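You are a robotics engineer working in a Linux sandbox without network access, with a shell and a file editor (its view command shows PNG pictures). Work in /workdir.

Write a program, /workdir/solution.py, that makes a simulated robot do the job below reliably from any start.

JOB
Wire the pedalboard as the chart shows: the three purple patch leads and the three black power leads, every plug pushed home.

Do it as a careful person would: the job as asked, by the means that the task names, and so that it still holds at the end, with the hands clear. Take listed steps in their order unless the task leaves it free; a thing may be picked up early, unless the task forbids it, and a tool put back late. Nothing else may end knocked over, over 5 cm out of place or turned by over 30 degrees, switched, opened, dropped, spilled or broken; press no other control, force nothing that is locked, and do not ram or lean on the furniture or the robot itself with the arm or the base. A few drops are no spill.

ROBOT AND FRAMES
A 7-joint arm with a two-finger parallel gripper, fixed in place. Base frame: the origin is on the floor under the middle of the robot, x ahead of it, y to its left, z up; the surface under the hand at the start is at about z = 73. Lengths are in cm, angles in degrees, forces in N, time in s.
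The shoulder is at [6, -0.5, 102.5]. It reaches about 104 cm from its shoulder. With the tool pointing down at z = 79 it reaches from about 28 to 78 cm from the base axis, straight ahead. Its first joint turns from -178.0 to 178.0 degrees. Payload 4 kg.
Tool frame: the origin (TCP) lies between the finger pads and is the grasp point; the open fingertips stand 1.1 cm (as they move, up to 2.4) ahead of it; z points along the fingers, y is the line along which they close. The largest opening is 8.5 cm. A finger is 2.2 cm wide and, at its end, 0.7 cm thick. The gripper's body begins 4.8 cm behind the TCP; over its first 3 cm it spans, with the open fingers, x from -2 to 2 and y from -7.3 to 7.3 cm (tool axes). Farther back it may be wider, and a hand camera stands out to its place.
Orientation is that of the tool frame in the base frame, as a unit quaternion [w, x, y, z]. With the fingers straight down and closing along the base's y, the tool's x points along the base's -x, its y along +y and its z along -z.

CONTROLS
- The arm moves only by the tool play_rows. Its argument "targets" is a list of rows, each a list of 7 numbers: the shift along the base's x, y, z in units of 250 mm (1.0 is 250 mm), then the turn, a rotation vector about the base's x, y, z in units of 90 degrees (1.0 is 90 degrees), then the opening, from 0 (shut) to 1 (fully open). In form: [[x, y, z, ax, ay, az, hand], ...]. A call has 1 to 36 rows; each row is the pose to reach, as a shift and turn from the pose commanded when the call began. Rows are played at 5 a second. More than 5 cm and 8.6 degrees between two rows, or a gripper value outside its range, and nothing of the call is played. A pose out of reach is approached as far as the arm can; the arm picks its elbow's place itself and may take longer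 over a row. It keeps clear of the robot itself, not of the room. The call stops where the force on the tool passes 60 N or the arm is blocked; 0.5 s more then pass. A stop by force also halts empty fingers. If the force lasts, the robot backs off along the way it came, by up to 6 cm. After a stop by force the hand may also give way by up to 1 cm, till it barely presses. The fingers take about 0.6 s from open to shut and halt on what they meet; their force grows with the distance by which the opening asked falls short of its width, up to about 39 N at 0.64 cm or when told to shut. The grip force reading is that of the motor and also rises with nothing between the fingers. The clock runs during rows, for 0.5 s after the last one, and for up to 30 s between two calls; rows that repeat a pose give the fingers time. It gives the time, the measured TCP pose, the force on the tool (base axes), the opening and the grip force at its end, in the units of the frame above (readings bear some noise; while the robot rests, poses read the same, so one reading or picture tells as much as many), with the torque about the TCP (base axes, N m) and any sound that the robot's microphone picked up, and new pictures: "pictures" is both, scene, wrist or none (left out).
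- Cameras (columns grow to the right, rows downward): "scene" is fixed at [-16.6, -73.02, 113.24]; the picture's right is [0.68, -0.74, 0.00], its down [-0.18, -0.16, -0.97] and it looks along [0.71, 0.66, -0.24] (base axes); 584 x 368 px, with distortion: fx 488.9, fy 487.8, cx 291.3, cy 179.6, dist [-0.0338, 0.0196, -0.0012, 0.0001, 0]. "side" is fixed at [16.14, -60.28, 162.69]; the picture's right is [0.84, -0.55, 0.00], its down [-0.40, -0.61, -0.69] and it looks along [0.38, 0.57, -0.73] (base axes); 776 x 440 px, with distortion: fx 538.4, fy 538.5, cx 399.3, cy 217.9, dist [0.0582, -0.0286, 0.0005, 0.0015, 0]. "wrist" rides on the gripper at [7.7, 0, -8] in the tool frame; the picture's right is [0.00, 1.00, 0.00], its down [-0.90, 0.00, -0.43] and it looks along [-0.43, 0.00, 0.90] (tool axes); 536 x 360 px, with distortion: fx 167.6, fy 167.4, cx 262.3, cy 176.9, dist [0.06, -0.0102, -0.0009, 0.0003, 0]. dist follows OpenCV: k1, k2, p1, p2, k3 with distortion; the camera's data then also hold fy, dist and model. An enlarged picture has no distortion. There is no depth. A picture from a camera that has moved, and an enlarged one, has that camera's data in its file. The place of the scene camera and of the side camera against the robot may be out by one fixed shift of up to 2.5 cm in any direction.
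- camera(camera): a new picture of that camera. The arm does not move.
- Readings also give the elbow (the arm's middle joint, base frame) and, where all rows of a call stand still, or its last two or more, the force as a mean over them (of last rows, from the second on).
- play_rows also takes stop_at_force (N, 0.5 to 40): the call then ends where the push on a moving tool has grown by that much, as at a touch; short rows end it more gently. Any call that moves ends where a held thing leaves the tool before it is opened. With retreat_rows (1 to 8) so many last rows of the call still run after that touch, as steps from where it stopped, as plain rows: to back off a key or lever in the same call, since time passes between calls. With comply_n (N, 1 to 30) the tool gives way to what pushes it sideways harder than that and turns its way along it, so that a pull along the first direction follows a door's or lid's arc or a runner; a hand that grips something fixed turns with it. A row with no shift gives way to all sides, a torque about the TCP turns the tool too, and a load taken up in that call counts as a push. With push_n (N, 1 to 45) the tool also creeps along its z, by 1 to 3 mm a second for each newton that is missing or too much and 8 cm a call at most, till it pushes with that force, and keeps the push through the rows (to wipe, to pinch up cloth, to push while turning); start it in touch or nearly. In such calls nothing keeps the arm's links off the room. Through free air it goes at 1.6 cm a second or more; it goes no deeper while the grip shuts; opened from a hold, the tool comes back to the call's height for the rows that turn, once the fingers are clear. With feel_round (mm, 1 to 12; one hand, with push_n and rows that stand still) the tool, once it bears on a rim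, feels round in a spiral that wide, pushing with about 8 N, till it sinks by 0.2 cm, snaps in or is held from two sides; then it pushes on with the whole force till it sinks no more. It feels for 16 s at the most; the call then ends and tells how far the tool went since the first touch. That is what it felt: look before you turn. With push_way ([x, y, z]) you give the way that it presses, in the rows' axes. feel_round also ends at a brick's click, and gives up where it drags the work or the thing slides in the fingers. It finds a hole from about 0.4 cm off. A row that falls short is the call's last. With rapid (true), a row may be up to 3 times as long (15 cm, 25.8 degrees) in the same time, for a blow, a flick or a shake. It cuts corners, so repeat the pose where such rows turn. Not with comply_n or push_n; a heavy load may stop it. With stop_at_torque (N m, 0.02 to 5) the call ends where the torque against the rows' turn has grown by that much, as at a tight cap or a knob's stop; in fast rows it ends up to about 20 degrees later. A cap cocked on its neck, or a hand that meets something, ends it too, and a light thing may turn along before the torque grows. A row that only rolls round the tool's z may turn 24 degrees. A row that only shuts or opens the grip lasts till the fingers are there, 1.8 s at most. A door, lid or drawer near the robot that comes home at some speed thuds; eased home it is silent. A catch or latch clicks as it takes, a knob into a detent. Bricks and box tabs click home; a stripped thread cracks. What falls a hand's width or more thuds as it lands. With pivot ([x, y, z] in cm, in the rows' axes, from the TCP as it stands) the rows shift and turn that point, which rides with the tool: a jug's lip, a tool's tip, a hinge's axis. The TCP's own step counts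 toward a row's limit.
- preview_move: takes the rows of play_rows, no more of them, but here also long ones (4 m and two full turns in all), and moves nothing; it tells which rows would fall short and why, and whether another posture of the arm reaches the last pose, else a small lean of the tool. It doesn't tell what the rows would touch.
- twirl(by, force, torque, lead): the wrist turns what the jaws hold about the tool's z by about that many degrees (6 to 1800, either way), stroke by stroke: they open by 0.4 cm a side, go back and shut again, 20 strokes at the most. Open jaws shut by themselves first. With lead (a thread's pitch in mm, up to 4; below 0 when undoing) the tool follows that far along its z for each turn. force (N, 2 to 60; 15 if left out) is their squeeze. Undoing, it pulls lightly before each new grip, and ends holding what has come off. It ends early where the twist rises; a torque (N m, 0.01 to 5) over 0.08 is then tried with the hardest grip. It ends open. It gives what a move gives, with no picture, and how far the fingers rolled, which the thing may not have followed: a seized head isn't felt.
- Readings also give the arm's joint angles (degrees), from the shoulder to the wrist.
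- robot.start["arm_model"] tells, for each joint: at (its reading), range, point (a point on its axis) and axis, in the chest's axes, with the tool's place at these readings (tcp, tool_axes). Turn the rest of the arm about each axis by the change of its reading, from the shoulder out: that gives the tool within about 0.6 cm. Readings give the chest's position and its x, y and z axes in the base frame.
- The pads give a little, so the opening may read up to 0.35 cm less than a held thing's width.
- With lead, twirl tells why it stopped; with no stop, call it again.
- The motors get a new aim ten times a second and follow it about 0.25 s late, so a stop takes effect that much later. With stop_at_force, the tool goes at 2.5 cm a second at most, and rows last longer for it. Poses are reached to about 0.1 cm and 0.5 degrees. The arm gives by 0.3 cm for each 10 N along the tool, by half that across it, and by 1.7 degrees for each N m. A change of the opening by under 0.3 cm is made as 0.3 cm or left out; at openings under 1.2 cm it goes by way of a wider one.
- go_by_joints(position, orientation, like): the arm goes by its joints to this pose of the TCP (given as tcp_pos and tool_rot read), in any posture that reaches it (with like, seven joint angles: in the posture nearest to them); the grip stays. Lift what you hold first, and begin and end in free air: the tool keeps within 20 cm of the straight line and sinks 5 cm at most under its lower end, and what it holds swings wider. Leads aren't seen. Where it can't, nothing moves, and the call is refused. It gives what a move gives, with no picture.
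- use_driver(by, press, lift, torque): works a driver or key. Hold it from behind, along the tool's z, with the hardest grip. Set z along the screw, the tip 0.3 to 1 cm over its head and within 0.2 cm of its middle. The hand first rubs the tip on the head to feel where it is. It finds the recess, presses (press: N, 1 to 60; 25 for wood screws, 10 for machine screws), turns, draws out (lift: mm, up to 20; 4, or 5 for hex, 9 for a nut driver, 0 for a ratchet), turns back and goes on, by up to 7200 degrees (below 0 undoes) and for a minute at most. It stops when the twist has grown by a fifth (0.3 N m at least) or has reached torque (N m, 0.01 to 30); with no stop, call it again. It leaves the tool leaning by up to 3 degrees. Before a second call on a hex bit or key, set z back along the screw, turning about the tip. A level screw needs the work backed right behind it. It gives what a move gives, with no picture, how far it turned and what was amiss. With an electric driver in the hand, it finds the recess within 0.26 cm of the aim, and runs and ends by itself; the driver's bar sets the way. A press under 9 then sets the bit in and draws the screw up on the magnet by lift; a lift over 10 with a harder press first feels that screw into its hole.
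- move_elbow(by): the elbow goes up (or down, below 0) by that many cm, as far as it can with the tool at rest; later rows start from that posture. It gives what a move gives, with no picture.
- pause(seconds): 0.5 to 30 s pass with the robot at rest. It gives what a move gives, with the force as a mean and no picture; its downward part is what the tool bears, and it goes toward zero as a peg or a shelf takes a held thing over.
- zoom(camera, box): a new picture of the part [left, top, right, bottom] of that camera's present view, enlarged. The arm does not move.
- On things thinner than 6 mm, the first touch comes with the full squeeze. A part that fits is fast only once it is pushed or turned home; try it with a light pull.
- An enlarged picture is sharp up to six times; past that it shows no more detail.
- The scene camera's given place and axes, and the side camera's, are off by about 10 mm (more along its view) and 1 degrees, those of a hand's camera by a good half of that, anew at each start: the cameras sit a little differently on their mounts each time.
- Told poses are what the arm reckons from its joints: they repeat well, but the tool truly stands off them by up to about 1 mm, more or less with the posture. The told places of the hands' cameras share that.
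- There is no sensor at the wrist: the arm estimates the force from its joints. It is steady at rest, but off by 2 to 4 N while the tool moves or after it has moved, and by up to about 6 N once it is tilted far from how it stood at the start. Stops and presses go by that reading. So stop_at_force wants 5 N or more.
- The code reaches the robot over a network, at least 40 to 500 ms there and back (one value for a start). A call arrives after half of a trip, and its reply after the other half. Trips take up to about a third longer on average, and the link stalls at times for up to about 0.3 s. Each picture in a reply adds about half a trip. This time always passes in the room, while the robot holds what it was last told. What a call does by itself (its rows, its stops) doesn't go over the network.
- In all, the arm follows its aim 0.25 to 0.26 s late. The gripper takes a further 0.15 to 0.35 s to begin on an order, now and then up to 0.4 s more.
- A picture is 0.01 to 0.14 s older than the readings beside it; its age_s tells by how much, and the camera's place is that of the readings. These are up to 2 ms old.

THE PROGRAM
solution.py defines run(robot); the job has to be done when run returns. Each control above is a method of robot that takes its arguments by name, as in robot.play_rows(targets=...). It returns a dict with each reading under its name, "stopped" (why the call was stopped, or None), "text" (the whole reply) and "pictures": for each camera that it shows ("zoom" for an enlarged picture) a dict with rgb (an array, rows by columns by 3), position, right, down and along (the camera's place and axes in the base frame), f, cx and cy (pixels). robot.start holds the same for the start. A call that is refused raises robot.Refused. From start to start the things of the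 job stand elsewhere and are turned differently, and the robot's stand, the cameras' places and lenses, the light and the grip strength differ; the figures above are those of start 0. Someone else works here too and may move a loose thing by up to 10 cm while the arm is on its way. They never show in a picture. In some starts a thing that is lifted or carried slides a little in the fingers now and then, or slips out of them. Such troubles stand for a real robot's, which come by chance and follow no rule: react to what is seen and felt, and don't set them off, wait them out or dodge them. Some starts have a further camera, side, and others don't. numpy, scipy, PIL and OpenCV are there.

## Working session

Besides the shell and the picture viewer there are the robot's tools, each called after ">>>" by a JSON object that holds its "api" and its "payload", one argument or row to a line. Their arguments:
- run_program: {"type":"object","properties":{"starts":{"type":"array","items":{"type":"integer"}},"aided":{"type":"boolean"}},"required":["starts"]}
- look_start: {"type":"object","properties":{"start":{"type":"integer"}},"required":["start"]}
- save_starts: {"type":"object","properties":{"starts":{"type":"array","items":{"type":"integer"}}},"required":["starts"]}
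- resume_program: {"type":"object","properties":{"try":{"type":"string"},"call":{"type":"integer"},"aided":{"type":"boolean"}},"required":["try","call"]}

Start 0 reads:
time_s: 0.0
tcp_pos: [42.5, 17.56, 108.57]
tool_rot: [0.0, 0.0, 1.0, 0.0]
force: [0.0, 0.0, 0.0]
wrist_torque: [0.0, 0.0, 0.0]
grip_width: 8.53
grasp_force: 0.1
joint angles: [2.4, 15.3, -31.0, 83.7, 7.9, 83.2, 146.5]
elbow: [16.8, -0.21, 143.2]
chest position: [0.02, -0.01, 102.47]
chest axes: [[1.0, -0.0004, 0.0], [0.0004, 1.0, 0.0], [0.0, 0.0, 1.0]]
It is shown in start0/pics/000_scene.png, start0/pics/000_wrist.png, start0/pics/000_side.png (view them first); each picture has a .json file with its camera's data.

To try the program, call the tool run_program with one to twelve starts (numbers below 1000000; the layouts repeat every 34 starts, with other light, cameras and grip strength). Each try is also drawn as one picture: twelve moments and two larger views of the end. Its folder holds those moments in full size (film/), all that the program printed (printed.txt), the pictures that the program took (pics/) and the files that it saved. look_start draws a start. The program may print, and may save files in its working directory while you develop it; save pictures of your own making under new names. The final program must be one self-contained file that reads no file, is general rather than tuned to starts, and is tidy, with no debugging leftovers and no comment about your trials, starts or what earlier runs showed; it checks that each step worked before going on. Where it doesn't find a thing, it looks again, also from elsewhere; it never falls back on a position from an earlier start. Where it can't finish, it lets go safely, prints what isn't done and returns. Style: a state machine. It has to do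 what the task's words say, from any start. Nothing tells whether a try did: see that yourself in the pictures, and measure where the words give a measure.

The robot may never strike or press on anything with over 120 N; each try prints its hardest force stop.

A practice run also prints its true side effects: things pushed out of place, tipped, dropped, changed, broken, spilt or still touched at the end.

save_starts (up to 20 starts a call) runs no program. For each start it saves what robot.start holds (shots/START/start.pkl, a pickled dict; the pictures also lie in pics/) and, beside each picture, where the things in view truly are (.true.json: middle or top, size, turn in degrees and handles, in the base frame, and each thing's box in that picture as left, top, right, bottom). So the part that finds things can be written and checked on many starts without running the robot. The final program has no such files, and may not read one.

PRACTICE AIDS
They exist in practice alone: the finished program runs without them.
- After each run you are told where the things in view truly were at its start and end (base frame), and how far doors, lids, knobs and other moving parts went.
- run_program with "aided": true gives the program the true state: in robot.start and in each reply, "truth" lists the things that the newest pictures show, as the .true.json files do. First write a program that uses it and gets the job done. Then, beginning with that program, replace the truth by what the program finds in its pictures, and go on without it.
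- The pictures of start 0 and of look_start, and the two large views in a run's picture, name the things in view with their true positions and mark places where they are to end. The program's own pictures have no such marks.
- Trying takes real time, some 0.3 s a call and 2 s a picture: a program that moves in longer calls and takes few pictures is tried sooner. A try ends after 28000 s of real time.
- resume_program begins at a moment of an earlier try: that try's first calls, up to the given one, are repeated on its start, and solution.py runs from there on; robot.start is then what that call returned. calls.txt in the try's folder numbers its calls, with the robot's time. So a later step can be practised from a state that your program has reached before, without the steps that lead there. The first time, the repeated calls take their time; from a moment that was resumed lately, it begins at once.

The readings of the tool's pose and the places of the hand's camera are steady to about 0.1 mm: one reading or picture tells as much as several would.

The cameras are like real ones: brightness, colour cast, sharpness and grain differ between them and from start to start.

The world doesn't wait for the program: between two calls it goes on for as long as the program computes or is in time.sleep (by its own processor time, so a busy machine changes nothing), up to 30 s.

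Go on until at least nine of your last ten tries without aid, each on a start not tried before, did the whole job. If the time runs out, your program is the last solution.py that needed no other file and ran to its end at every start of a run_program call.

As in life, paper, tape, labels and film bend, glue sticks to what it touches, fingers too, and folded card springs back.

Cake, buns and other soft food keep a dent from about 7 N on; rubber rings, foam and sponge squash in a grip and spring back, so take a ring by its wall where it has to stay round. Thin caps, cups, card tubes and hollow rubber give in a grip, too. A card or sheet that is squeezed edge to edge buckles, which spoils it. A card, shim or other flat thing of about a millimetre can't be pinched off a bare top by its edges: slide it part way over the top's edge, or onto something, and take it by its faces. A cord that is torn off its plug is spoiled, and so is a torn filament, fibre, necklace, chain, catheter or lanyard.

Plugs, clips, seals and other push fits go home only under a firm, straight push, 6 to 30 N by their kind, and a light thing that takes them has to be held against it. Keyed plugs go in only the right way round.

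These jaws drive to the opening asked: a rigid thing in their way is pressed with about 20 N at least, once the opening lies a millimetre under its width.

```bash
cd /workdir; ls -laR . | head -50; for f in start0/pics/*.json; do echo $f; cat $f; echo; done; nproc; free -g; python3 -c "import sys, cv2, scipy, numpy; print(sys.version, cv2.__version__, scipy.__version__, numpy.__version__)"
```

```text
.:
total 16
drwxr-xr-x  4 agent agent 4096 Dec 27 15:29 .
drwxr-xr-x 22 root  root  4096 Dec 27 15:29 ..
drwxr-xr-x  2 agent agent 4096 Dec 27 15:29 pics
drwxr-xr-x  3 agent agent 4096 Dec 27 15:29 start0

./pics:
total 8
drwxr-xr-x 2 agent agent 4096 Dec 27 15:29 .
drwxr-xr-x 4 agent agent 4096 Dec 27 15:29 ..

./start0:
total 12
drwxr-xr-x 3 agent agent 4096 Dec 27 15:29 .
drwxr-xr-x 4 agent agent 4096 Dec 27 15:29 ..
drwxr-xr-x 2 agent agent 4096 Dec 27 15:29 pics

./start0/pics:
total 1092
drwxr-xr-x 2 agent agent   4096 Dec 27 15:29 .
drwxr-xr-x 3 agent agent   4096 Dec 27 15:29 ..
-rw-r--r-- 1 agent agent    273 Jan  1  1970 000_scene.json
-rw-r--r-- 1 agent agent 323990 Jan  1  1970 000_scene.png
-rw-r--r-- 1 agent agent    273 Jan  1  1970 000_side.json
-rw-r--r-- 1 agent agent 493676 Jan  1  1970 000_side.png
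-rw-r--r-- 1 agent agent    270 Jan  1  1970 000_wrist.json
-rw-r--r-- 1 agent agent 270490 Jan  1  1970 000_wrist.png
start0/pics/000_scene.json
{"position": [-16.6, -73.02, 113.24], "right": [0.677, -0.736, 0.0], "down": [-0.1783, -0.164, -0.9702], "along": [0.7141, 0.6568, -0.2422], "f": 488.9, "cx": 291.3, "cy": 179.6, "fy": 487.8, "dist": [-0.0338, 0.0196, -0.0012, 0.0001, 0], "model": "radial", "age_s": 0.113}
start0/pics/000_side.json
{"position": [16.14, -60.28, 162.69], "right": [0.837, -0.5472, 0.0], "down": [-0.3983, -0.6092, -0.6858], "along": [0.3753, 0.574, -0.7278], "f": 538.4, "cx": 399.3, "cy": 217.9, "fy": 538.5, "dist": [0.0582, -0.0286, 0.0005, 0.0015, 0], "model": "radial", "age_s": 0.095}
start0/pics/000_wrist.json
{"position": [34.87, 17.63, 116.52], "right": [-0.0009, 1.0, -0.0029], "down": [0.903, 0.0021, 0.4296], "along": [0.4296, -0.0022, -0.903], "f": 167.6, "cx": 262.3, "cy": 176.9, "fy": 167.4, "dist": [0.06, -0.0102, -0.0009, 0.0003, 0], "model": "radial", "age_s": 0.098}
2
               total        used        free      shared  buff/cache   available
Mem:               3           0           3           0           0           3
Swap:              0           0           0
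3.13.15 (main, Aug  5 2026, 12:25:43) [GCC 15.3.0] 4.12.0 1.16.1 2.3.5
```

View /workdir/start0/pics/000_scene.png

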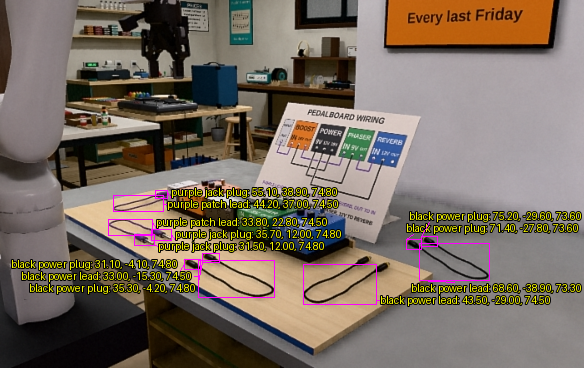

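View /workdir/start0/pics/000_wrist.png

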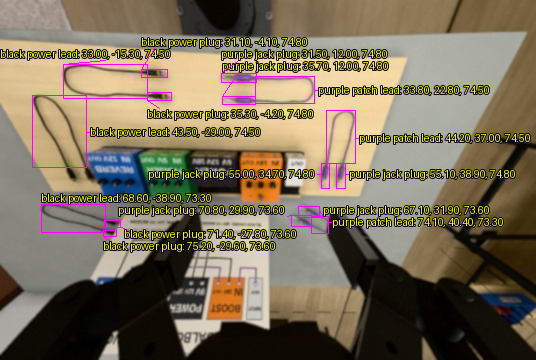

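View /workdir/start0/pics/000_side.png

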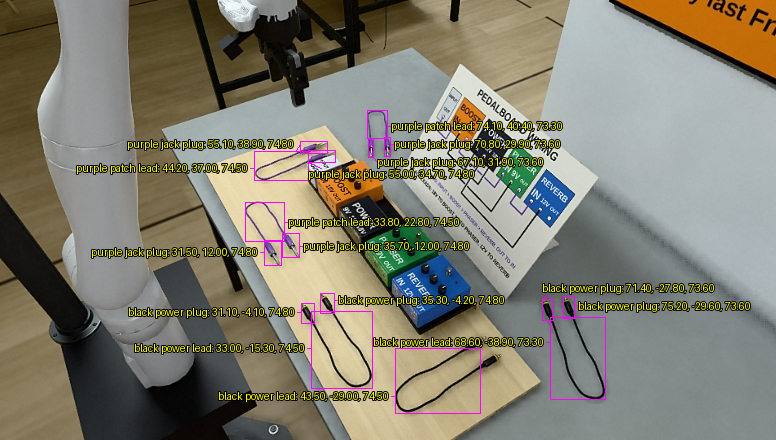

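>>> {"api": "save_starts", "payload": {
  "starts": [0,1,2,3,4,5,6,7,8,9,10,11,12,13,14,15,16,17,18,19]
}}

```text
shots/0: start.pkl, pics/000_scene.true.json, pics/000_wrist.true.json, pics/000_side.true.json
shots/1: start.pkl, pics/000_scene.true.json, pics/000_wrist.true.json, pics/000_side.true.json
shots/2: start.pkl, pics/000_scene.true.json, pics/000_wrist.true.json, pics/000_side.true.json
shots/3: start.pkl, pics/000_scene.true.json, pics/000_wrist.true.json, pics/000_side.true.json
shots/4: start.pkl, pics/000_scene.true.json, pics/000_wrist.true.json, pics/000_side.true.json
shots/5: start.pkl, pics/000_scene.true.json, pics/000_wrist.true.json, pics/000_side.true.json
shots/6: start.pkl, pics/000_scene.true.json, pics/000_wrist.true.json, pics/000_side.true.json
shots/7: start.pkl, pics/000_scene.true.json, pics/000_wrist.true.json, pics/000_side.true.json
shots/8: start.pkl, pics/000_scene.true.json, pics/000_wrist.true.json, pics/000_side.true.json
shots/9: start.pkl, pics/000_scene.true.json, pics/000_wrist.true.json, pics/000_side.true.json
shots/10: start.pkl, pics/000_scene.true.json, pics/000_wrist.true.json, pics/000_side.true.json
shots/11: start.pkl, pics/000_scene.true.json, pics/000_wrist.true.json, pics/000_side.true.json
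shots/12: start.pkl, pics/000_scene.true.json, pics/000_wrist.true.json, pics/000_side.true.json
shots/13: start.pkl, pics/000_scene.true.json, pics/000_wrist.true.json, pics/000_side.true.json
shots/14: start.pkl, pics/000_scene.true.json, pics/000_wrist.true.json, pics/000_side.true.json
shots/15: start.pkl, pics/000_scene.true.json, pics/000_wrist.true.json, pics/000_side.true.json
shots/16: start.pkl, pics/000_scene.true.json, pics/000_wrist.true.json, pics/000_side.true.json
shots/17: start.pkl, pics/000_scene.true.json, pics/000_wrist.true.json, pics/000_side.true.json
shots/18: start.pkl, pics/000_scene.true.json, pics/000_wrist.true.json, pics/000_side.true.json
shots/19: start.pkl, pics/000_scene.true.json, pics/000_wrist.true.json, pics/000_side.true.json
```

>>> {"api": "look_start", "payload": {
  "start": 1
}}

```text
time_s: 0.0
tcp_pos: [49.65, 16.59, 102.5]
tool_rot: [0.0, 0.0, 1.0, 0.0]
force: [0.0, 0.0, 0.0]
wrist_torque: [0.0, 0.0, 0.0]
grip_width: 8.53
grasp_force: 0.0
joint angles: [-5.9, 28.7, -43.2, 80.6, 19.6, 78.3, 142.3]
elbow: [25.6, -2.69, 139.61]
chest position: [0.01, -0.01, 102.47]
chest axes: [[1.0, 0.0002, 0.0], [-0.0002, 1.0, 0.0], [0.0, 0.0, 1.0]]
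pictures: runs/002_start1/pics/000_scene.png, runs/002_start1/pics/000_wrist.png, runs/002_start1/pics/000_side.png
```

>>> {"api": "save_starts", "payload": {
  "starts": [20,21,22,23,24,25,26,27,28,29,30,31,32,33]
}}

```text
shots/20: start.pkl, pics/000_scene.true.json, pics/000_wrist.true.json, pics/000_side.true.json
shots/21: start.pkl, pics/000_scene.true.json, pics/000_wrist.true.json, pics/000_side.true.json
shots/22: start.pkl, pics/000_scene.true.json, pics/000_wrist.true.json, pics/000_side.true.json
shots/23: start.pkl, pics/000_scene.true.json, pics/000_wrist.true.json, pics/000_side.true.json
shots/24: start.pkl, pics/000_scene.true.json, pics/000_wrist.true.json, pics/000_side.true.json
shots/25: start.pkl, pics/000_scene.true.json, pics/000_wrist.true.json, pics/000_side.true.json
shots/26: start.pkl, pics/000_scene.true.json, pics/000_wrist.true.json, pics/000_side.true.json
shots/27: start.pkl, pics/000_scene.true.json, pics/000_wrist.true.json, pics/000_side.true.json
shots/28: start.pkl, pics/000_scene.true.json, pics/000_wrist.true.json, pics/000_side.true.json
shots/29: start.pkl, pics/000_scene.true.json, pics/000_wrist.true.json, pics/000_side.true.json
shots/30: start.pkl, pics/000_scene.true.json, pics/000_wrist.true.json, pics/000_side.true.json
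shots/31: start.pkl, pics/000_scene.true.json, pics/000_wrist.true.json, pics/000_side.true.json
shots/32: start.pkl, pics/000_scene.true.json, pics/000_wrist.true.json, pics/000_side.true.json
shots/33: start.pkl, pics/000_scene.true.json, pics/000_wrist.true.json, pics/000_side.true.json
```

```bash
cd /workdir; ls -R shots/0; python3 -c "
import json
for c in ['scene','wrist','side']:
    d=json.load(open(f'shots/0/pics/000_{c}.true.json'))
    print(c)
    if isinstance(d,list):
        for t in d: print(json.dumps(t))
    else: print(json.dumps(d,indent=0))
"; python3 -c "
import pickle
d=pickle.load(open('shots/0/start.pkl','rb'))
for k,v in d.items():
    if k=='pictures':
        for c,p in v.items(): print(c,{a:(b if a!='rgb' else b.shape) for a,b in p.items()})
    else: print(k,v)
"
```

```text
shots/0:
pics
start.pkl

shots/0/pics:
000_scene.json
000_scene.png
000_scene.true.json
000_side.json
000_side.png
000_side.true.json
000_wrist.json
000_wrist.png
000_wrist.true.json
scene
{
"time_s": 0.0,
"things": [
{
"name": "purple patch lead",
"centre": [
74.1,
40.4,
73.3
],
"corners": [
[
72.7,
33.4,
73.6
],
[
78.0,
44.5,
73.2
],
[
75.1,
45.9,
73.2
],
[
69.0,
35.4,
73.6
]
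],
"top_z": 73.7
},
{
"name": "purple jack plug",
"centre": [
70.8,
29.9,
73.6
],
"size": [
1.4,
1.4,
6.4
],
"yaw": 151.0,
"tilt": 90,
"foot_top_z": [
72.7,
74.6
]
},
{
"name": "purple jack plug",
"centre": [
67.1,
31.9,
73.6
],
"size": [
1.4,
1.4,
6.4
],
"yaw": 151.0,
"tilt": 90,
"foot_top_z": [
72.7,
74.6
]
},
{
"name": "purple patch lead",
"centre": [
44.2,
37.0,
74.5
],
"corners": [
[
38.9,
35.3,
74.4
],
[
51.0,
34.8,
74.8
],
[
51.1,
39.0,
74.8
],
[
38.7,
38.5,
74.4
]
],
"top_z": 74.9,
"box": [
113,
195,
163,
211
]
},
{
"name": "purple jack plug",
"centre": [
55.1,
38.9,
74.8
],
"size": [
1.4,
1.4,
6.4
],
"yaw": -91.0,
"tilt": 90,
"foot_top_z": [
73.9,
75.8
],
"box": [
155,
190,
167,
198
]
},
{
"name": "purple jack plug",
"centre": [
55.0,
34.7,
74.8
],
"size": [
1.4,
1.4,
6.4
],
"yaw": -91.0,
"tilt": 90,
"foot_top_z": [
73.9,
75.8
]
},
{
"name": "purple patch lead",
"centre": [
33.8,
22.8,
74.5
],
"corners": [
[
31.6,
16.0,
74.8
],
[
35.8,
15.9,
74.8
],
[
35.4,
28.3,
74.4
],
[
32.1,
28.2,
74.4
]
],
"top_z": 74.9,
"box": [
108,
219,
152,
235
]
},
{
"name": "purple jack plug",
"centre": [
35.7,
12.0,
74.8
],
"size": [
1.4,
1.4,
6.4
],
"yaw": 179.0,
"tilt": 90,
"foot_top_z": [
73.9,
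75.8
],
"box": [
151,
229,
171,
240
]
},
{
"name": "purple jack plug",
"centre": [
31.5,
12.0,
74.8
],
"size": [
1.4,
1.4,
6.4
],
"yaw": 179.0,
"tilt": 90,
"foot_top_z": [
73.9,
75.8
],
"box": [
134,
234,
154,
245
]
},
{
"name": "black power lead",
"centre": [
33.0,
-15.3,
74.5
],
"corners": [
[
34.4,
-22.5,
74.4
],
[
35.3,
-6.8,
74.8
],
[
31.1,
-6.8,
74.8
],
[
31.2,
-21.9,
74.4
]
],
"top_z": 74.8,
"box": [
198,
260,
274,
297
]
},
{
"name": "black power plug",
"centre": [
31.1,
-4.1,
74.8
],
"size": [
1.2,
1.2,
3.8
],
"yaw": -1.0,
"tilt": 90,
"foot_top_z": [
74.0,
75.5
],
"box": [
184,
259,
200,
269
]
},
{
"name": "black power plug",
"centre": [
35.3,
-4.2,
74.8
],
"size": [
1.2,
1.2,
3.8
],
"yaw": -1.0,
"tilt": 90,
"foot_top_z": [
74.0,
75.5
],
"box": [
202,
253,
219,
262
]
},
{
"name": "black power lead",
"centre": [
68.6,
-38.9,
73.3
],
"corners": [
[
67.1,
-46.0,
73.2
],
[
74.1,
-32.0,
73.6
],
[
70.3,
-30.2,
73.6
],
[
64.4,
-44.2,
73.2
]
],
"top_z": 73.6,
"box": [
419,
243,
489,
280
]
},
{
"name": "black power plug",
"centre": [
71.4,
-27.8,
73.6
],
"size": [
1.2,
1.2,
3.8
],
"yaw": -25.0,
"tilt": 90,
"foot_top_z": [
72.8,
74.3
],
"box": [
406,
239,
421,
249
]
},
{
"name": "black power plug",
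"centre": [
75.2,
-29.6,
73.6
],
"size": [
1.2,
1.2,
3.8
],
"yaw": -25.0,
"tilt": 90,
"foot_top_z": [
72.8,
74.3
],
"box": [
421,
236,
437,
246
]
},
{
"name": "black power lead",
"centre": [
43.5,
-29.0,
74.5
],
"corners": [
[
52.0,
-31.3,
74.8
],
[
52.1,
-27.0,
74.8
],
[
36.9,
-27.2,
74.4
],
[
36.3,
-30.4,
74.4
]
],
"top_z": 74.8,
"box": [
303,
264,
376,
304
]
}
]
}
wrist
{
"time_s": 0.0,
"things": [
{
"name": "purple patch lead",
"centre": [
74.1,
40.4,
73.3
],
"corners": [
[
72.7,
33.4,
73.6
],
[
78.0,
44.5,
73.2
],
[
75.1,
45.9,
73.2
],
[
69.0,
35.4,
73.6
]
],
"top_z": 73.7,
"box": [
311,
216,
328,
233
]
},
{
"name": "purple jack plug",
"centre": [
70.8,
29.9,
73.6
],
"size": [
1.4,
1.4,
6.4
],
"yaw": 151.0,
"tilt": 90,
"foot_top_z": [
72.7,
74.6
],
"box": [
291,
215,
311,
226
]
},
{
"name": "purple jack plug",
"centre": [
67.1,
31.9,
73.6
],
"size": [
1.4,
1.4,
6.4
],
"yaw": 151.0,
"tilt": 90,
"foot_top_z": [
72.7,
74.6
],
"box": [
298,
206,
319,
217
]
},
{
"name": "purple patch lead",
"centre": [
44.2,
37.0,
74.5
],
"corners": [
[
38.9,
35.3,
74.4
],
[
51.0,
34.8,
74.8
],
[
51.1,
39.0,
74.8
],
[
38.7,
38.5,
74.4
]
],
"top_z": 74.9,
"box": [
326,
110,
355,
163
]
},
{
"name": "purple jack plug",
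"centre": [
55.1,
38.9,
74.8
],
"size": [
1.4,
1.4,
6.4
],
"yaw": -91.0,
"tilt": 90,
"foot_top_z": [
73.9,
75.8
],
"box": [
336,
163,
345,
188
]
},
{
"name": "purple jack plug",
"centre": [
55.0,
34.7,
74.8
],
"size": [
1.4,
1.4,
6.4
],
"yaw": -91.0,
"tilt": 90,
"foot_top_z": [
73.9,
75.8
],
"box": [
321,
163,
329,
188
]
},
{
"name": "purple patch lead",
"centre": [
33.8,
22.8,
74.5
],
"corners": [
[
31.6,
16.0,
74.8
],
[
35.8,
15.9,
74.8
],
[
35.4,
28.3,
74.4
],
[
32.1,
28.2,
74.4
]
],
"top_z": 74.9,
"box": [
255,
76,
314,
103
]
},
{
"name": "purple jack plug",
"centre": [
35.7,
12.0,
74.8
],
"size": [
1.4,
1.4,
6.4
],
"yaw": 179.0,
"tilt": 90,
"foot_top_z": [
73.9,
75.8
],
"box": [
222,
96,
255,
104
]
},
{
"name": "purple jack plug",
"centre": [
31.5,
12.0,
74.8
],
"size": [
1.4,
1.4,
6.4
],
"yaw": 179.0,
"tilt": 90,
"foot_top_z": [
73.9,
75.8
],
"box": [
221,
73,
256,
82
]
},
{
"name": "black power lead",
"centre": [
33.0,
-15.3,
74.5
],
"corners": [
[
34.4,
-22.5,
74.4
],
[
35.3,
-6.8,
74.8
],
[
31.1,
-6.8,
74.8
],
[
31.2,
-21.9,
74.4
]
],
"top_z": 74.8,
"box": [
63,
64,
147,
98
]
},
{
"name": "black power plug",
"centre": [
31.1,
-4.1,
74.8
],
"size": [
1.2,
1.2,
3.8
],
"yaw": -1.0,
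"tilt": 90,
"foot_top_z": [
74.0,
75.5
],
"box": [
141,
69,
167,
77
]
},
{
"name": "black power plug",
"centre": [
35.3,
-4.2,
74.8
],
"size": [
1.2,
1.2,
3.8
],
"yaw": -1.0,
"tilt": 90,
"foot_top_z": [
74.0,
75.5
],
"box": [
147,
92,
171,
100
]
},
{
"name": "black power lead",
"centre": [
68.6,
-38.9,
73.3
],
"corners": [
[
67.1,
-46.0,
73.2
],
[
74.1,
-32.0,
73.6
],
[
70.3,
-30.2,
73.6
],
[
64.4,
-44.2,
73.2
]
],
"top_z": 73.6,
"box": [
41,
204,
105,
232
]
},
{
"name": "black power plug",
"centre": [
71.4,
-27.8,
73.6
],
"size": [
1.2,
1.2,
3.8
],
"yaw": -25.0,
"tilt": 90,
"foot_top_z": [
72.8,
74.3
],
"box": [
104,
220,
120,
227
]
},
{
"name": "black power plug",
"centre": [
75.2,
-29.6,
73.6
],
"size": [
1.2,
1.2,
3.8
],
"yaw": -25.0,
"tilt": 90,
"foot_top_z": [
72.8,
74.3
],
"box": [
103,
230,
116,
236
]
},
{
"name": "black power lead",
"centre": [
43.5,
-29.0,
74.5
],
"corners": [
[
52.0,
-31.3,
74.8
],
[
52.1,
-27.0,
74.8
],
[
36.9,
-27.2,
74.4
],
[
36.3,
-30.4,
74.4
]
],
"top_z": 74.8,
"box": [
32,
95,
86,
167
]
}
]
}
side
{
"time_s": 0.0,
"things": [
{
"name": "purple patch lead",
"centre": [
74.1,
40.4,
73.3
],
"corners": [
[
72.7,
33.4,
73.6
],
[
78.0,
44.5,
73.2
],
[
75.1,
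45.9,
73.2
],
[
69.0,
35.4,
73.6
]
],
"top_z": 73.7,
"box": [
367,
110,
387,
138
]
},
{
"name": "purple jack plug",
"centre": [
70.8,
29.9,
73.6
],
"size": [
1.4,
1.4,
6.4
],
"yaw": 151.0,
"tilt": 90,
"foot_top_z": [
72.7,
74.6
],
"box": [
384,
137,
390,
156
]
},
{
"name": "purple jack plug",
"centre": [
67.1,
31.9,
73.6
],
"size": [
1.4,
1.4,
6.4
],
"yaw": 151.0,
"tilt": 90,
"foot_top_z": [
72.7,
74.6
],
"box": [
368,
138,
373,
157
]
},
{
"name": "purple patch lead",
"centre": [
44.2,
37.0,
74.5
],
"corners": [
[
38.9,
35.3,
74.4
],
[
51.0,
34.8,
74.8
],
[
51.1,
39.0,
74.8
],
[
38.7,
38.5,
74.4
]
],
"top_z": 74.9,
"box": [
254,
151,
308,
180
]
},
{
"name": "purple jack plug",
"centre": [
55.1,
38.9,
74.8
],
"size": [
1.4,
1.4,
6.4
],
"yaw": -91.0,
"tilt": 90,
"foot_top_z": [
73.9,
75.8
],
"box": [
300,
141,
327,
153
]
},
{
"name": "purple jack plug",
"centre": [
55.0,
34.7,
74.8
],
"size": [
1.4,
1.4,
6.4
],
"yaw": -91.0,
"tilt": 90,
"foot_top_z": [
73.9,
75.8
],
"box": [
308,
150,
335,
162
]
},
{
"name": "purple patch lead",
"centre": [
33.8,
22.8,
74.5
],
"corners": [
[
31.6,
16.0,
74.8
],
[
35.8,
15.9,
74.8
],
[
35.4,
28.3,
74.4
],
[
32.1,
28.2,
74.4
]
],
"top_z": 74.9,
"box": [
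245,
202,
284,
241
]
},
{
"name": "purple jack plug",
"centre": [
35.7,
12.0,
74.8
],
"size": [
1.4,
1.4,
6.4
],
"yaw": 179.0,
"tilt": 90,
"foot_top_z": [
73.9,
75.8
],
"box": [
282,
233,
299,
257
]
},
{
"name": "purple jack plug",
"centre": [
31.5,
12.0,
74.8
],
"size": [
1.4,
1.4,
6.4
],
"yaw": 179.0,
"tilt": 90,
"foot_top_z": [
73.9,
75.8
],
"box": [
264,
240,
281,
265
]
},
{
"name": "black power lead",
"centre": [
33.0,
-15.3,
74.5
],
"corners": [
[
34.4,
-22.5,
74.4
],
[
35.3,
-6.8,
74.8
],
[
31.1,
-6.8,
74.8
],
[
31.2,
-21.9,
74.4
]
],
"top_z": 74.8,
"box": [
311,
311,
372,
388
]
},
{
"name": "black power plug",
"centre": [
31.1,
-4.1,
74.8
],
"size": [
1.2,
1.2,
3.8
],
"yaw": -1.0,
"tilt": 90,
"foot_top_z": [
74.0,
75.5
],
"box": [
301,
303,
314,
323
]
},
{
"name": "black power plug",
"centre": [
35.3,
-4.2,
74.8
],
"size": [
1.2,
1.2,
3.8
],
"yaw": -1.0,
"tilt": 90,
"foot_top_z": [
74.0,
75.5
],
"box": [
320,
293,
334,
313
]
},
{
"name": "black power lead",
"centre": [
68.6,
-38.9,
73.3
],
"corners": [
[
67.1,
-46.0,
73.2
],
[
74.1,
-32.0,
73.6
],
[
70.3,
-30.2,
73.6
],
[
64.4,
-44.2,
73.2
]
],
"top_z": 73.6,
"box": [
550,
317,
605,
399
]
},
{
"name": "black power plug",
"centre": [
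71.4,
-27.8,
73.6
],
"size": [
1.2,
1.2,
3.8
],
"yaw": -25.0,
"tilt": 90,
"foot_top_z": [
72.8,
74.3
],
"box": [
542,
299,
553,
320
]
},
{
"name": "black power plug",
"centre": [
75.2,
-29.6,
73.6
],
"size": [
1.2,
1.2,
3.8
],
"yaw": -25.0,
"tilt": 90,
"foot_top_z": [
72.8,
74.3
],
"box": [
563,
296,
574,
318
]
},
{
"name": "black power lead",
"centre": [
43.5,
-29.0,
74.5
],
"corners": [
[
52.0,
-31.3,
74.8
],
[
52.1,
-27.0,
74.8
],
[
36.9,
-27.2,
74.4
],
[
36.3,
-30.4,
74.4
]
],
"top_z": 74.8,
"box": [
395,
348,
480,
413
]
}
]
}
stopped None
text time_s: 0.0
tcp_pos: [42.5, 17.56, 108.57]
tool_rot: [0.0, 0.0, 1.0, 0.0]
force: [0.0, 0.0, 0.0]
wrist_torque: [0.0, 0.0, 0.0]
grip_width: 8.53
grasp_force: 0.1
joint angles: [2.4, 15.3, -31.0, 83.7, 7.9, 83.2, 146.5]
elbow: [16.8, -0.21, 143.2]
chest position: [0.02, -0.01, 102.47]
chest axes: [[1.0, -0.0004, 0.0], [0.0004, 1.0, 0.0], [0.0, 0.0, 1.0]]
time_s 0.0
tcp_pos [42.5, 17.56, 108.57]
tool_rot [0.0, 0.0, 1.0, 0.0]
force [0.0, 0.0, 0.0]
wrist_torque [0.0, 0.0, 0.0]
grip_width 8.53
grasp_force 0.1
joint angles [2.4, 15.3, -31.0, 83.7, 7.9, 83.2, 146.5]
elbow [16.8, -0.21, 143.2]
chest position [0.02, -0.01, 102.47]
chest axes [[1.0, -0.0004, 0.0], [0.0004, 1.0, 0.0], [0.0, 0.0, 1.0]]
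scene {'position': array([-16.6 , -73.02, 113.24]), 'right': array([ 0.677, -0.736,  0.   ]), 'down': array([-0.1783, -0.164 , -0.9702]), 'along': array([ 0.7141,  0.6568, -0.2422]), 'f': 488.9, 'cx': 291.3, 'cy': 179.6, 'fy': 487.8, 'dist': array([-0.0338,  0.0196, -0.0012,  0.0001,  0.    ]), 'model': 'radial', 'age_s': 0.113, 'rgb': (368, 584, 3)}
wrist {'position': array([ 34.87,  17.63, 116.52]), 'right': array([-9.0e-04,  1.0e+00, -2.9e-03]), 'down': array([0.903 , 0.0021, 0.4296]), 'along': array([ 0.4296, -0.0022, -0.903 ]), 'f': 167.6, 'cx': 262.3, 'cy': 176.9, 'fy': 167.4, 'dist': array([ 0.06  , -0.0102, -0.0009,  0.0003,  0.    ]), 'model': 'radial', 'age_s': 0.098, 'rgb': (360, 536, 3)}
side {'position': array([ 16.14, -60.28, 162.69]), 'right': array([ 0.837 , -0.5472,  0.    ]), 'down': array([-0.3983, -0.6092, -0.6858]), 'along': array([ 0.3753,  0.574 , -0.7278]), 'f': 538.4, 'cx': 399.3, 'cy': 217.9, 'fy': 538.5, 'dist': array([ 0.0582, -0.0286,  0.0005,  0.0015,  0.    ]), 'model': 'radial', 'age_s': 0.095, 'rgb': (440, 776, 3)}
arm_model {'at': [2.37, 15.29, -31.03, 83.71, 7.89, 83.19, 146.54], 'range': [[-175.0, 175.0], [-126.0, 126.0], [-175.0, 175.0], [2.0, 145.0], [-175.0, 175.0], [-117.0, 117.0], [-175.0, 175.0]], 'point': [[6.0, 0.0, -12.84], [6.02, -0.54, 0.0], [11.59, -0.94, 20.29], [16.8, -0.18, 40.67], [33.73, 11.75, 38.28], [42.5, 17.56, 37.02], [42.48, 17.57, 20.28]], 'axis': [[0.0, 0.0, 1.0], [-0.0413, 0.9991, 0.0], [-0.2635, -0.0109, -0.9646], [-0.5322, 0.8356, 0.136], [-0.8286, -0.5471, 0.1189], [-0.551, 0.8345, -0.0003], [0.0002, 0.0004, 1.0]], 'slides': [False, False, False, False, False, False, False], 'tcp': [42.48, 17.56, 6.07], 'tool_axes': [[-1.0, 0.0003, 0.0002], [0.0003, 1.0, -0.0004], [-0.0002, -0.0004, -1.0]]}
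```

```bash
cd /workdir; mkdir -p tmp; cat > tmp/mont.py <<'E'
import pickle,cv2,numpy as np
S=[pickle.load(open(f'shots/{i}/start.pkl','rb')) for i in range(34)]
for i,s in enumerate(S):
    print(i,s['tcp_pos'],s['tool_rot'],s['chest position'],s['joint angles'],{c:(p['rgb'].shape[:2],round(p['f']),list(np.round(p['position']).astype(int).tolist())) for c,p in s['pictures'].items()})
for k in range(3):
    ims=[]
    for i in range(k*12,k*12+12):
        if i<34:
            im=cv2.resize(S[i]['pictures']['wrist']['rgb'][:,:,::-1],(536,360)).copy()
            cv2.putText(im,str(i),(5,25),0,0.8,(0,0,255),2)
        else: im=np.zeros((360,536,3),np.uint8)
        ims.append(im)
    cv2.imwrite(f'tmp/m{k}.png',np.vstack([np.hstack(ims[r*3:r*3+3]) for r in range(4)]))
E
python3 tmp/mont.py
```

```text
0 [42.5, 17.56, 108.57] [0.0, 0.0, 1.0, 0.0] [0.02, -0.01, 102.47] [2.4, 15.3, -31.0, 83.7, 7.9, 83.2, 146.5] {'scene': ((368, 584), 489, [-17, -73, 113]), 'wrist': ((360, 536), 168, [35, 18, 117]), 'side': ((440, 776), 538, [16, -60, 163])}
1 [49.65, 16.59, 102.5] [0.0, 0.0, 1.0, 0.0] [0.01, -0.01, 102.47] [-5.9, 28.7, -43.2, 80.6, 19.6, 78.3, 142.3] {'scene': ((368, 584), 489, [27, -56, 117]), 'wrist': ((360, 536), 168, [42, 17, 110]), 'side': ((440, 776), 591, [25, -129, 137])}
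2 [44.96, 9.53, 111.61] [0.0, -0.001, 1.0, 0.0] [0.0, -0.0, 102.48] [-29.9, 23.2, -67.0, 78.6, 21.3, 91.7, 145.5] {'scene': ((368, 584), 489, [-51, -84, 139]), 'wrist': ((360, 536), 168, [37, 10, 120]), 'side': ((440, 776), 591, [-36, 90, 130])}
3 [45.87, -3.64, 105.94] [0.001, 0.001, 1.0, 0.0] [0.0, 0.01, 102.47] [121.8, -43.9, 80.3, 91.1, 43.5, 95.9, 140.4] {'scene': ((368, 584), 489, [-8, -68, 112]), 'wrist': ((360, 536), 168, [38, -4, 114]), 'side': ((440, 776), 498, [13, 79, 149])}
4 [26.12, 40.15, 104.69] [0.0, 0.0, 1.0, -0.001] [-0.01, -0.01, 102.49] [61.4, 19.8, -2.6, 82.1, 0.9, 78.2, 115.9] {'scene': ((368, 584), 489, [40, -58, 126]), 'wrist': ((360, 536), 168, [19, 40, 113]), 'side': ((440, 776), 591, [-50, 30, 126])}
5 [41.01, 20.82, 109.85] [0.001, -0.001, 1.0, 0.0] [-0.0, -0.0, 102.47] [6.9, 15.5, -32.2, 81.3, 8.2, 85.5, 141.3] {'scene': ((368, 584), 489, [-9, 54, 141]), 'wrist': ((360, 536), 168, [33, 21, 118]), 'side': ((440, 776), 531, [8, -73, 156])}
6 [45.59, -5.82, 109.58] [0.0, 0.001, 1.0, 0.0] [-0.0, -0.01, 102.49] [119.0, -41.2, 79.9, 85.3, 41.2, 100.1, 146.3] {'scene': ((368, 584), 489, [-11, 60, 121]), 'wrist': ((360, 536), 168, [38, -6, 118]), 'side': ((440, 776), 591, [-5, -105, 167])}
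7 [45.84, 2.67, 105.92] [-0.002, 0.002, 1.0, 0.001] [-0.02, 0.01, 102.49] [-44.7, 43.1, -95.2, 87.9, 42.9, 95.2, 132.2] {'scene': ((368, 584), 489, [-9, -60, 142]), 'wrist': ((360, 536), 168, [38, 3, 114]), 'side': ((440, 776), 591, [-18, 73, 120])}
8 [23.77, 39.37, 108.52] [-0.001, 0.001, 1.0, 0.0] [-0.01, -0.0, 102.48] [74.2, 16.4, 12.2, 80.0, -3.5, 84.0, 117.7] {'scene': ((368, 584), 489, [47, -85, 165]), 'wrist': ((360, 536), 168, [16, 39, 116]), 'side': ((440, 776), 490, [65, -28, 169])}
9 [27.22, 37.06, 107.35] [-0.001, 0.001, 1.0, 0.0] [-0.0, -0.01, 102.48] [58.6, 16.1, -1.9, 82.3, 0.5, 81.6, 119.4] {'scene': ((368, 584), 489, [43, -54, 123]), 'wrist': ((360, 536), 168, [19, 37, 115]), 'side': ((440, 776), 591, [-63, 43, 178])}
10 [52.56, 13.94, 108.65] [0.001, 0.0, 1.0, 0.001] [0.0, -0.02, 102.47] [-7.0, 29.6, -43.0, 67.2, 19.6, 90.1, 148.1] {'scene': ((368, 584), 489, [-36, 70, 170]), 'wrist': ((360, 536), 168, [45, 14, 117]), 'side': ((440, 776), 549, [16, -61, 162])}
11 [54.06, -5.61, 102.47] [0.0, 0.0, 1.0, 0.0] [0.01, 0.0, 102.48] [19.8, 28.5, 43.6, 79.4, -19.5, 79.8, -156.3] {'scene': ((368, 584), 489, [-18, 73, 120]), 'wrist': ((360, 536), 168, [46, -6, 110]), 'side': ((440, 776), 591, [-25, 116, 200])}
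12 [45.91, -2.74, 110.7] [0.0, 0.002, 1.0, 0.001] [-0.01, -0.01, 102.49] [124.2, -42.0, 77.8, 83.4, 42.2, 103.0, 140.9] {'scene': ((368, 584), 489, [-15, -68, 140]), 'wrist': ((360, 536), 168, [38, -3, 119]), 'side': ((440, 776), 591, [-52, -109, 192])}
13 [36.21, -28.36, 105.29] [0.001, 0.001, 1.0, 0.0] [-0.01, 0.02, 102.48] [-38.5, 14.7, 6.4, 88.1, -1.7, 77.3, -135.0] {'scene': ((368, 584), 489, [-47, -84, 139]), 'wrist': ((360, 536), 168, [28, -28, 113]), 'side': ((440, 776), 486, [11, 55, 171])}
14 [44.24, 8.02, 108.89] [0.002, 0.001, 1.0, 0.0] [-0.01, 0.01, 102.47] [-38.3, 29.1, -81.0, 85.0, 28.8, 89.8, 138.6] {'scene': ((368, 584), 489, [33, -60, 115]), 'wrist': ((360, 536), 168, [37, 8, 117]), 'side': ((440, 776), 591, [29, -133, 133])}
15 [24.49, 39.86, 106.73] [0.0, 0.0, 1.0, 0.0] [-0.0, 0.0, 102.48] [63.4, 17.9, -2.1, 80.9, 0.7, 81.1, 114.4] {'scene': ((368, 584), 489, [-56, 37, 127]), 'wrist': ((360, 536), 168, [17, 40, 115]), 'side': ((440, 776), 591, [34, -37, 151])}
16 [45.07, 9.14, 111.38] [0.0, 0.0, 1.0, 0.0] [0.01, 0.03, 102.47] [-31.9, 24.9, -70.8, 79.0, 23.5, 92.1, 143.8] {'scene': ((368, 584), 489, [51, -55, 141]), 'wrist': ((360, 536), 168, [37, 9, 119]), 'side': ((440, 776), 591, [-44, 50, 141])}
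17 [47.82, 29.2, 100.89] [0.0, 0.001, 1.0, 0.0] [-0.01, 0.01, 102.49] [27.1, 29.9, -13.1, 74.2, 6.7, 76.7, 139.9] {'scene': ((368, 584), 489, [-13, -49, 146]), 'wrist': ((360, 536), 168, [40, 29, 109]), 'side': ((440, 776), 591, [-34, 81, 166])}
18 [39.83, 25.95, 110.55] [0.0, 0.0, 1.0, 0.0] [-0.0, 0.01, 102.48] [31.7, 15.8, -7.9, 77.1, 2.1, 87.2, 140.6] {'scene': ((368, 584), 489, [-44, -94, 131]), 'wrist': ((360, 536), 168, [32, 26, 119]), 'side': ((440, 776), 591, [-14, 85, 178])}
19 [43.68, 14.44, 107.27] [0.0, 0.0, 1.0, 0.001] [0.02, -0.01, 102.47] [-21.9, 23.5, -63.3, 85.4, 20.9, 83.9, 138.3] {'scene': ((368, 584), 489, [-45, -92, 131]), 'wrist': ((360, 536), 168, [36, 14, 115]), 'side': ((440, 776), 392, [80, -36, 172])}
20 [33.58, -31.48, 108.43] [0.0, 0.0, 1.0, -0.001] [-0.01, -0.01, 102.47] [-47.3, 14.6, 2.1, 82.4, -0.5, 83.0, -130.6] {'scene': ((368, 584), 489, [-22, -52, 147]), 'wrist': ((360, 536), 168, [26, -31, 116]), 'side': ((440, 776), 591, [-6, 63, 195])}
21 [8.42, 45.22, 100.88] [0.0, 0.002, 1.0, 0.0] [-0.02, 0.01, 102.49] [84.5, 21.6, -3.2, 86.6, 1.2, 71.8, 91.9] {'scene': ((368, 584), 489, [44, -54, 130]), 'wrist': ((360, 536), 168, [1, 45, 109]), 'side': ((440, 776), 591, [45, -123, 159])}
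22 [26.4, 36.73, 103.94] [0.0, 0.001, 1.0, 0.0] [-0.0, -0.03, 102.5] [61.1, 16.0, 0.5, 88.8, -0.2, 75.2, 119.3] {'scene': ((368, 584), 486, [-39, 36, 146]), 'wrist': ((360, 536), 168, [19, 37, 112]), 'side': ((440, 776), 504, [56, -30, 164])}
23 [13.03, 40.11, 110.84] [-0.001, -0.001, 1.0, 0.002] [0.0, 0.01, 102.49] [77.1, 12.8, -3.6, 80.3, 0.7, 86.7, 99.5] {'scene': ((368, 584), 471, [56, -57, 123]), 'wrist': ((360, 536), 168, [5, 40, 119]), 'side': ((440, 776), 591, [-39, 32, 146])}
24 [41.44, 12.17, 101.57] [0.001, 0.001, 1.0, 0.001] [0.0, -0.01, 102.48] [-21.9, 18.1, -53.2, 98.7, 15.2, 70.8, 145.0] {'scene': ((368, 584), 489, [-56, -128, 146]), 'wrist': ((360, 536), 168, [34, 12, 110]), 'side': ((440, 776), 566, [-2, -63, 148])}
25 [40.4, 23.63, 109.56] [0.0, 0.0, 1.0, 0.0] [-0.02, 0.0, 102.48] [23.4, 15.1, -14.8, 80.2, 3.8, 85.2, 141.9] {'scene': ((368, 584), 489, [-29, 27, 156]), 'wrist': ((360, 536), 168, [33, 24, 118]), 'side': ((440, 776), 514, [72, -31, 158])}
26 [44.72, 10.88, 111.57] [0.0, 0.0, 1.0, 0.0] [0.01, 0.02, 102.48] [-26.0, 21.6, -62.3, 78.6, 19.0, 90.9, 145.7] {'scene': ((368, 584), 361, [18, -32, 185]), 'wrist': ((360, 536), 168, [37, 11, 120]), 'side': ((440, 776), 591, [9, 42, 165])}
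27 [45.16, 8.61, 109.07] [0.0, 0.0, 1.0, 0.0] [0.01, -0.0, 102.48] [-32.2, 24.1, -67.4, 82.9, 22.1, 87.5, 145.6] {'scene': ((368, 584), 489, [21, -80, 159]), 'wrist': ((360, 536), 168, [37, 9, 117]), 'side': ((440, 776), 591, [-51, 40, 141])}
28 [45.97, 2.04, 106.76] [0.001, 0.001, 1.0, 0.0] [-0.01, 0.01, 102.48] [-45.7, 41.5, -94.1, 86.7, 41.6, 95.2, 134.7] {'scene': ((368, 584), 489, [-25, -67, 119]), 'wrist': ((360, 536), 168, [38, 2, 115]), 'side': ((440, 776), 591, [-77, -117, 139])}
29 [35.14, 29.62, 110.74] [0.0, 0.001, 1.0, 0.001] [-0.0, 0.01, 102.5] [44.6, 14.0, -1.0, 79.0, 0.2, 87.0, 134.4] {'scene': ((368, 584), 489, [-11, 66, 128]), 'wrist': ((360, 536), 168, [27, 30, 119]), 'side': ((440, 776), 591, [-64, 117, 145])}
30 [45.26, 30.14, 104.3] [0.001, 0.0, 1.0, 0.001] [-0.01, 0.01, 102.5] [31.4, 26.5, -9.9, 73.0, 4.4, 80.8, 139.0] {'scene': ((368, 584), 489, [-17, 60, 142]), 'wrist': ((360, 536), 168, [38, 30, 112]), 'side': ((440, 776), 591, [-33, -91, 136])}
31 [34.55, 30.38, 109.57] [-0.001, 0.002, 1.0, 0.0] [0.02, 0.02, 102.47] [45.9, 14.3, -0.9, 80.6, 0.1, 85.1, 133.1] {'scene': ((368, 584), 346, [59, 45, 184]), 'wrist': ((360, 536), 168, [27, 30, 118]), 'side': ((440, 776), 464, [58, -18, 170])}
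32 [34.88, -29.04, 101.77] [0.001, -0.001, 1.0, -0.001] [0.01, 0.0, 102.49] [-44.0, 15.4, 1.7, 93.8, -0.5, 70.7, -134.1] {'scene': ((368, 584), 489, [-16, 71, 108]), 'wrist': ((360, 536), 168, [27, -29, 110]), 'side': ((440, 776), 591, [-28, 111, 199])}
33 [38.49, 25.13, 111.62] [0.0, 0.0, 1.0, 0.0] [0.0, -0.0, 102.49] [32.8, 13.5, -6.3, 78.2, 1.4, 88.4, 141.0] {'scene': ((368, 584), 470, [-9, -60, 126]), 'wrist': ((360, 536), 168, [31, 25, 120]), 'side': ((440, 776), 478, [25, 80, 163])}
```

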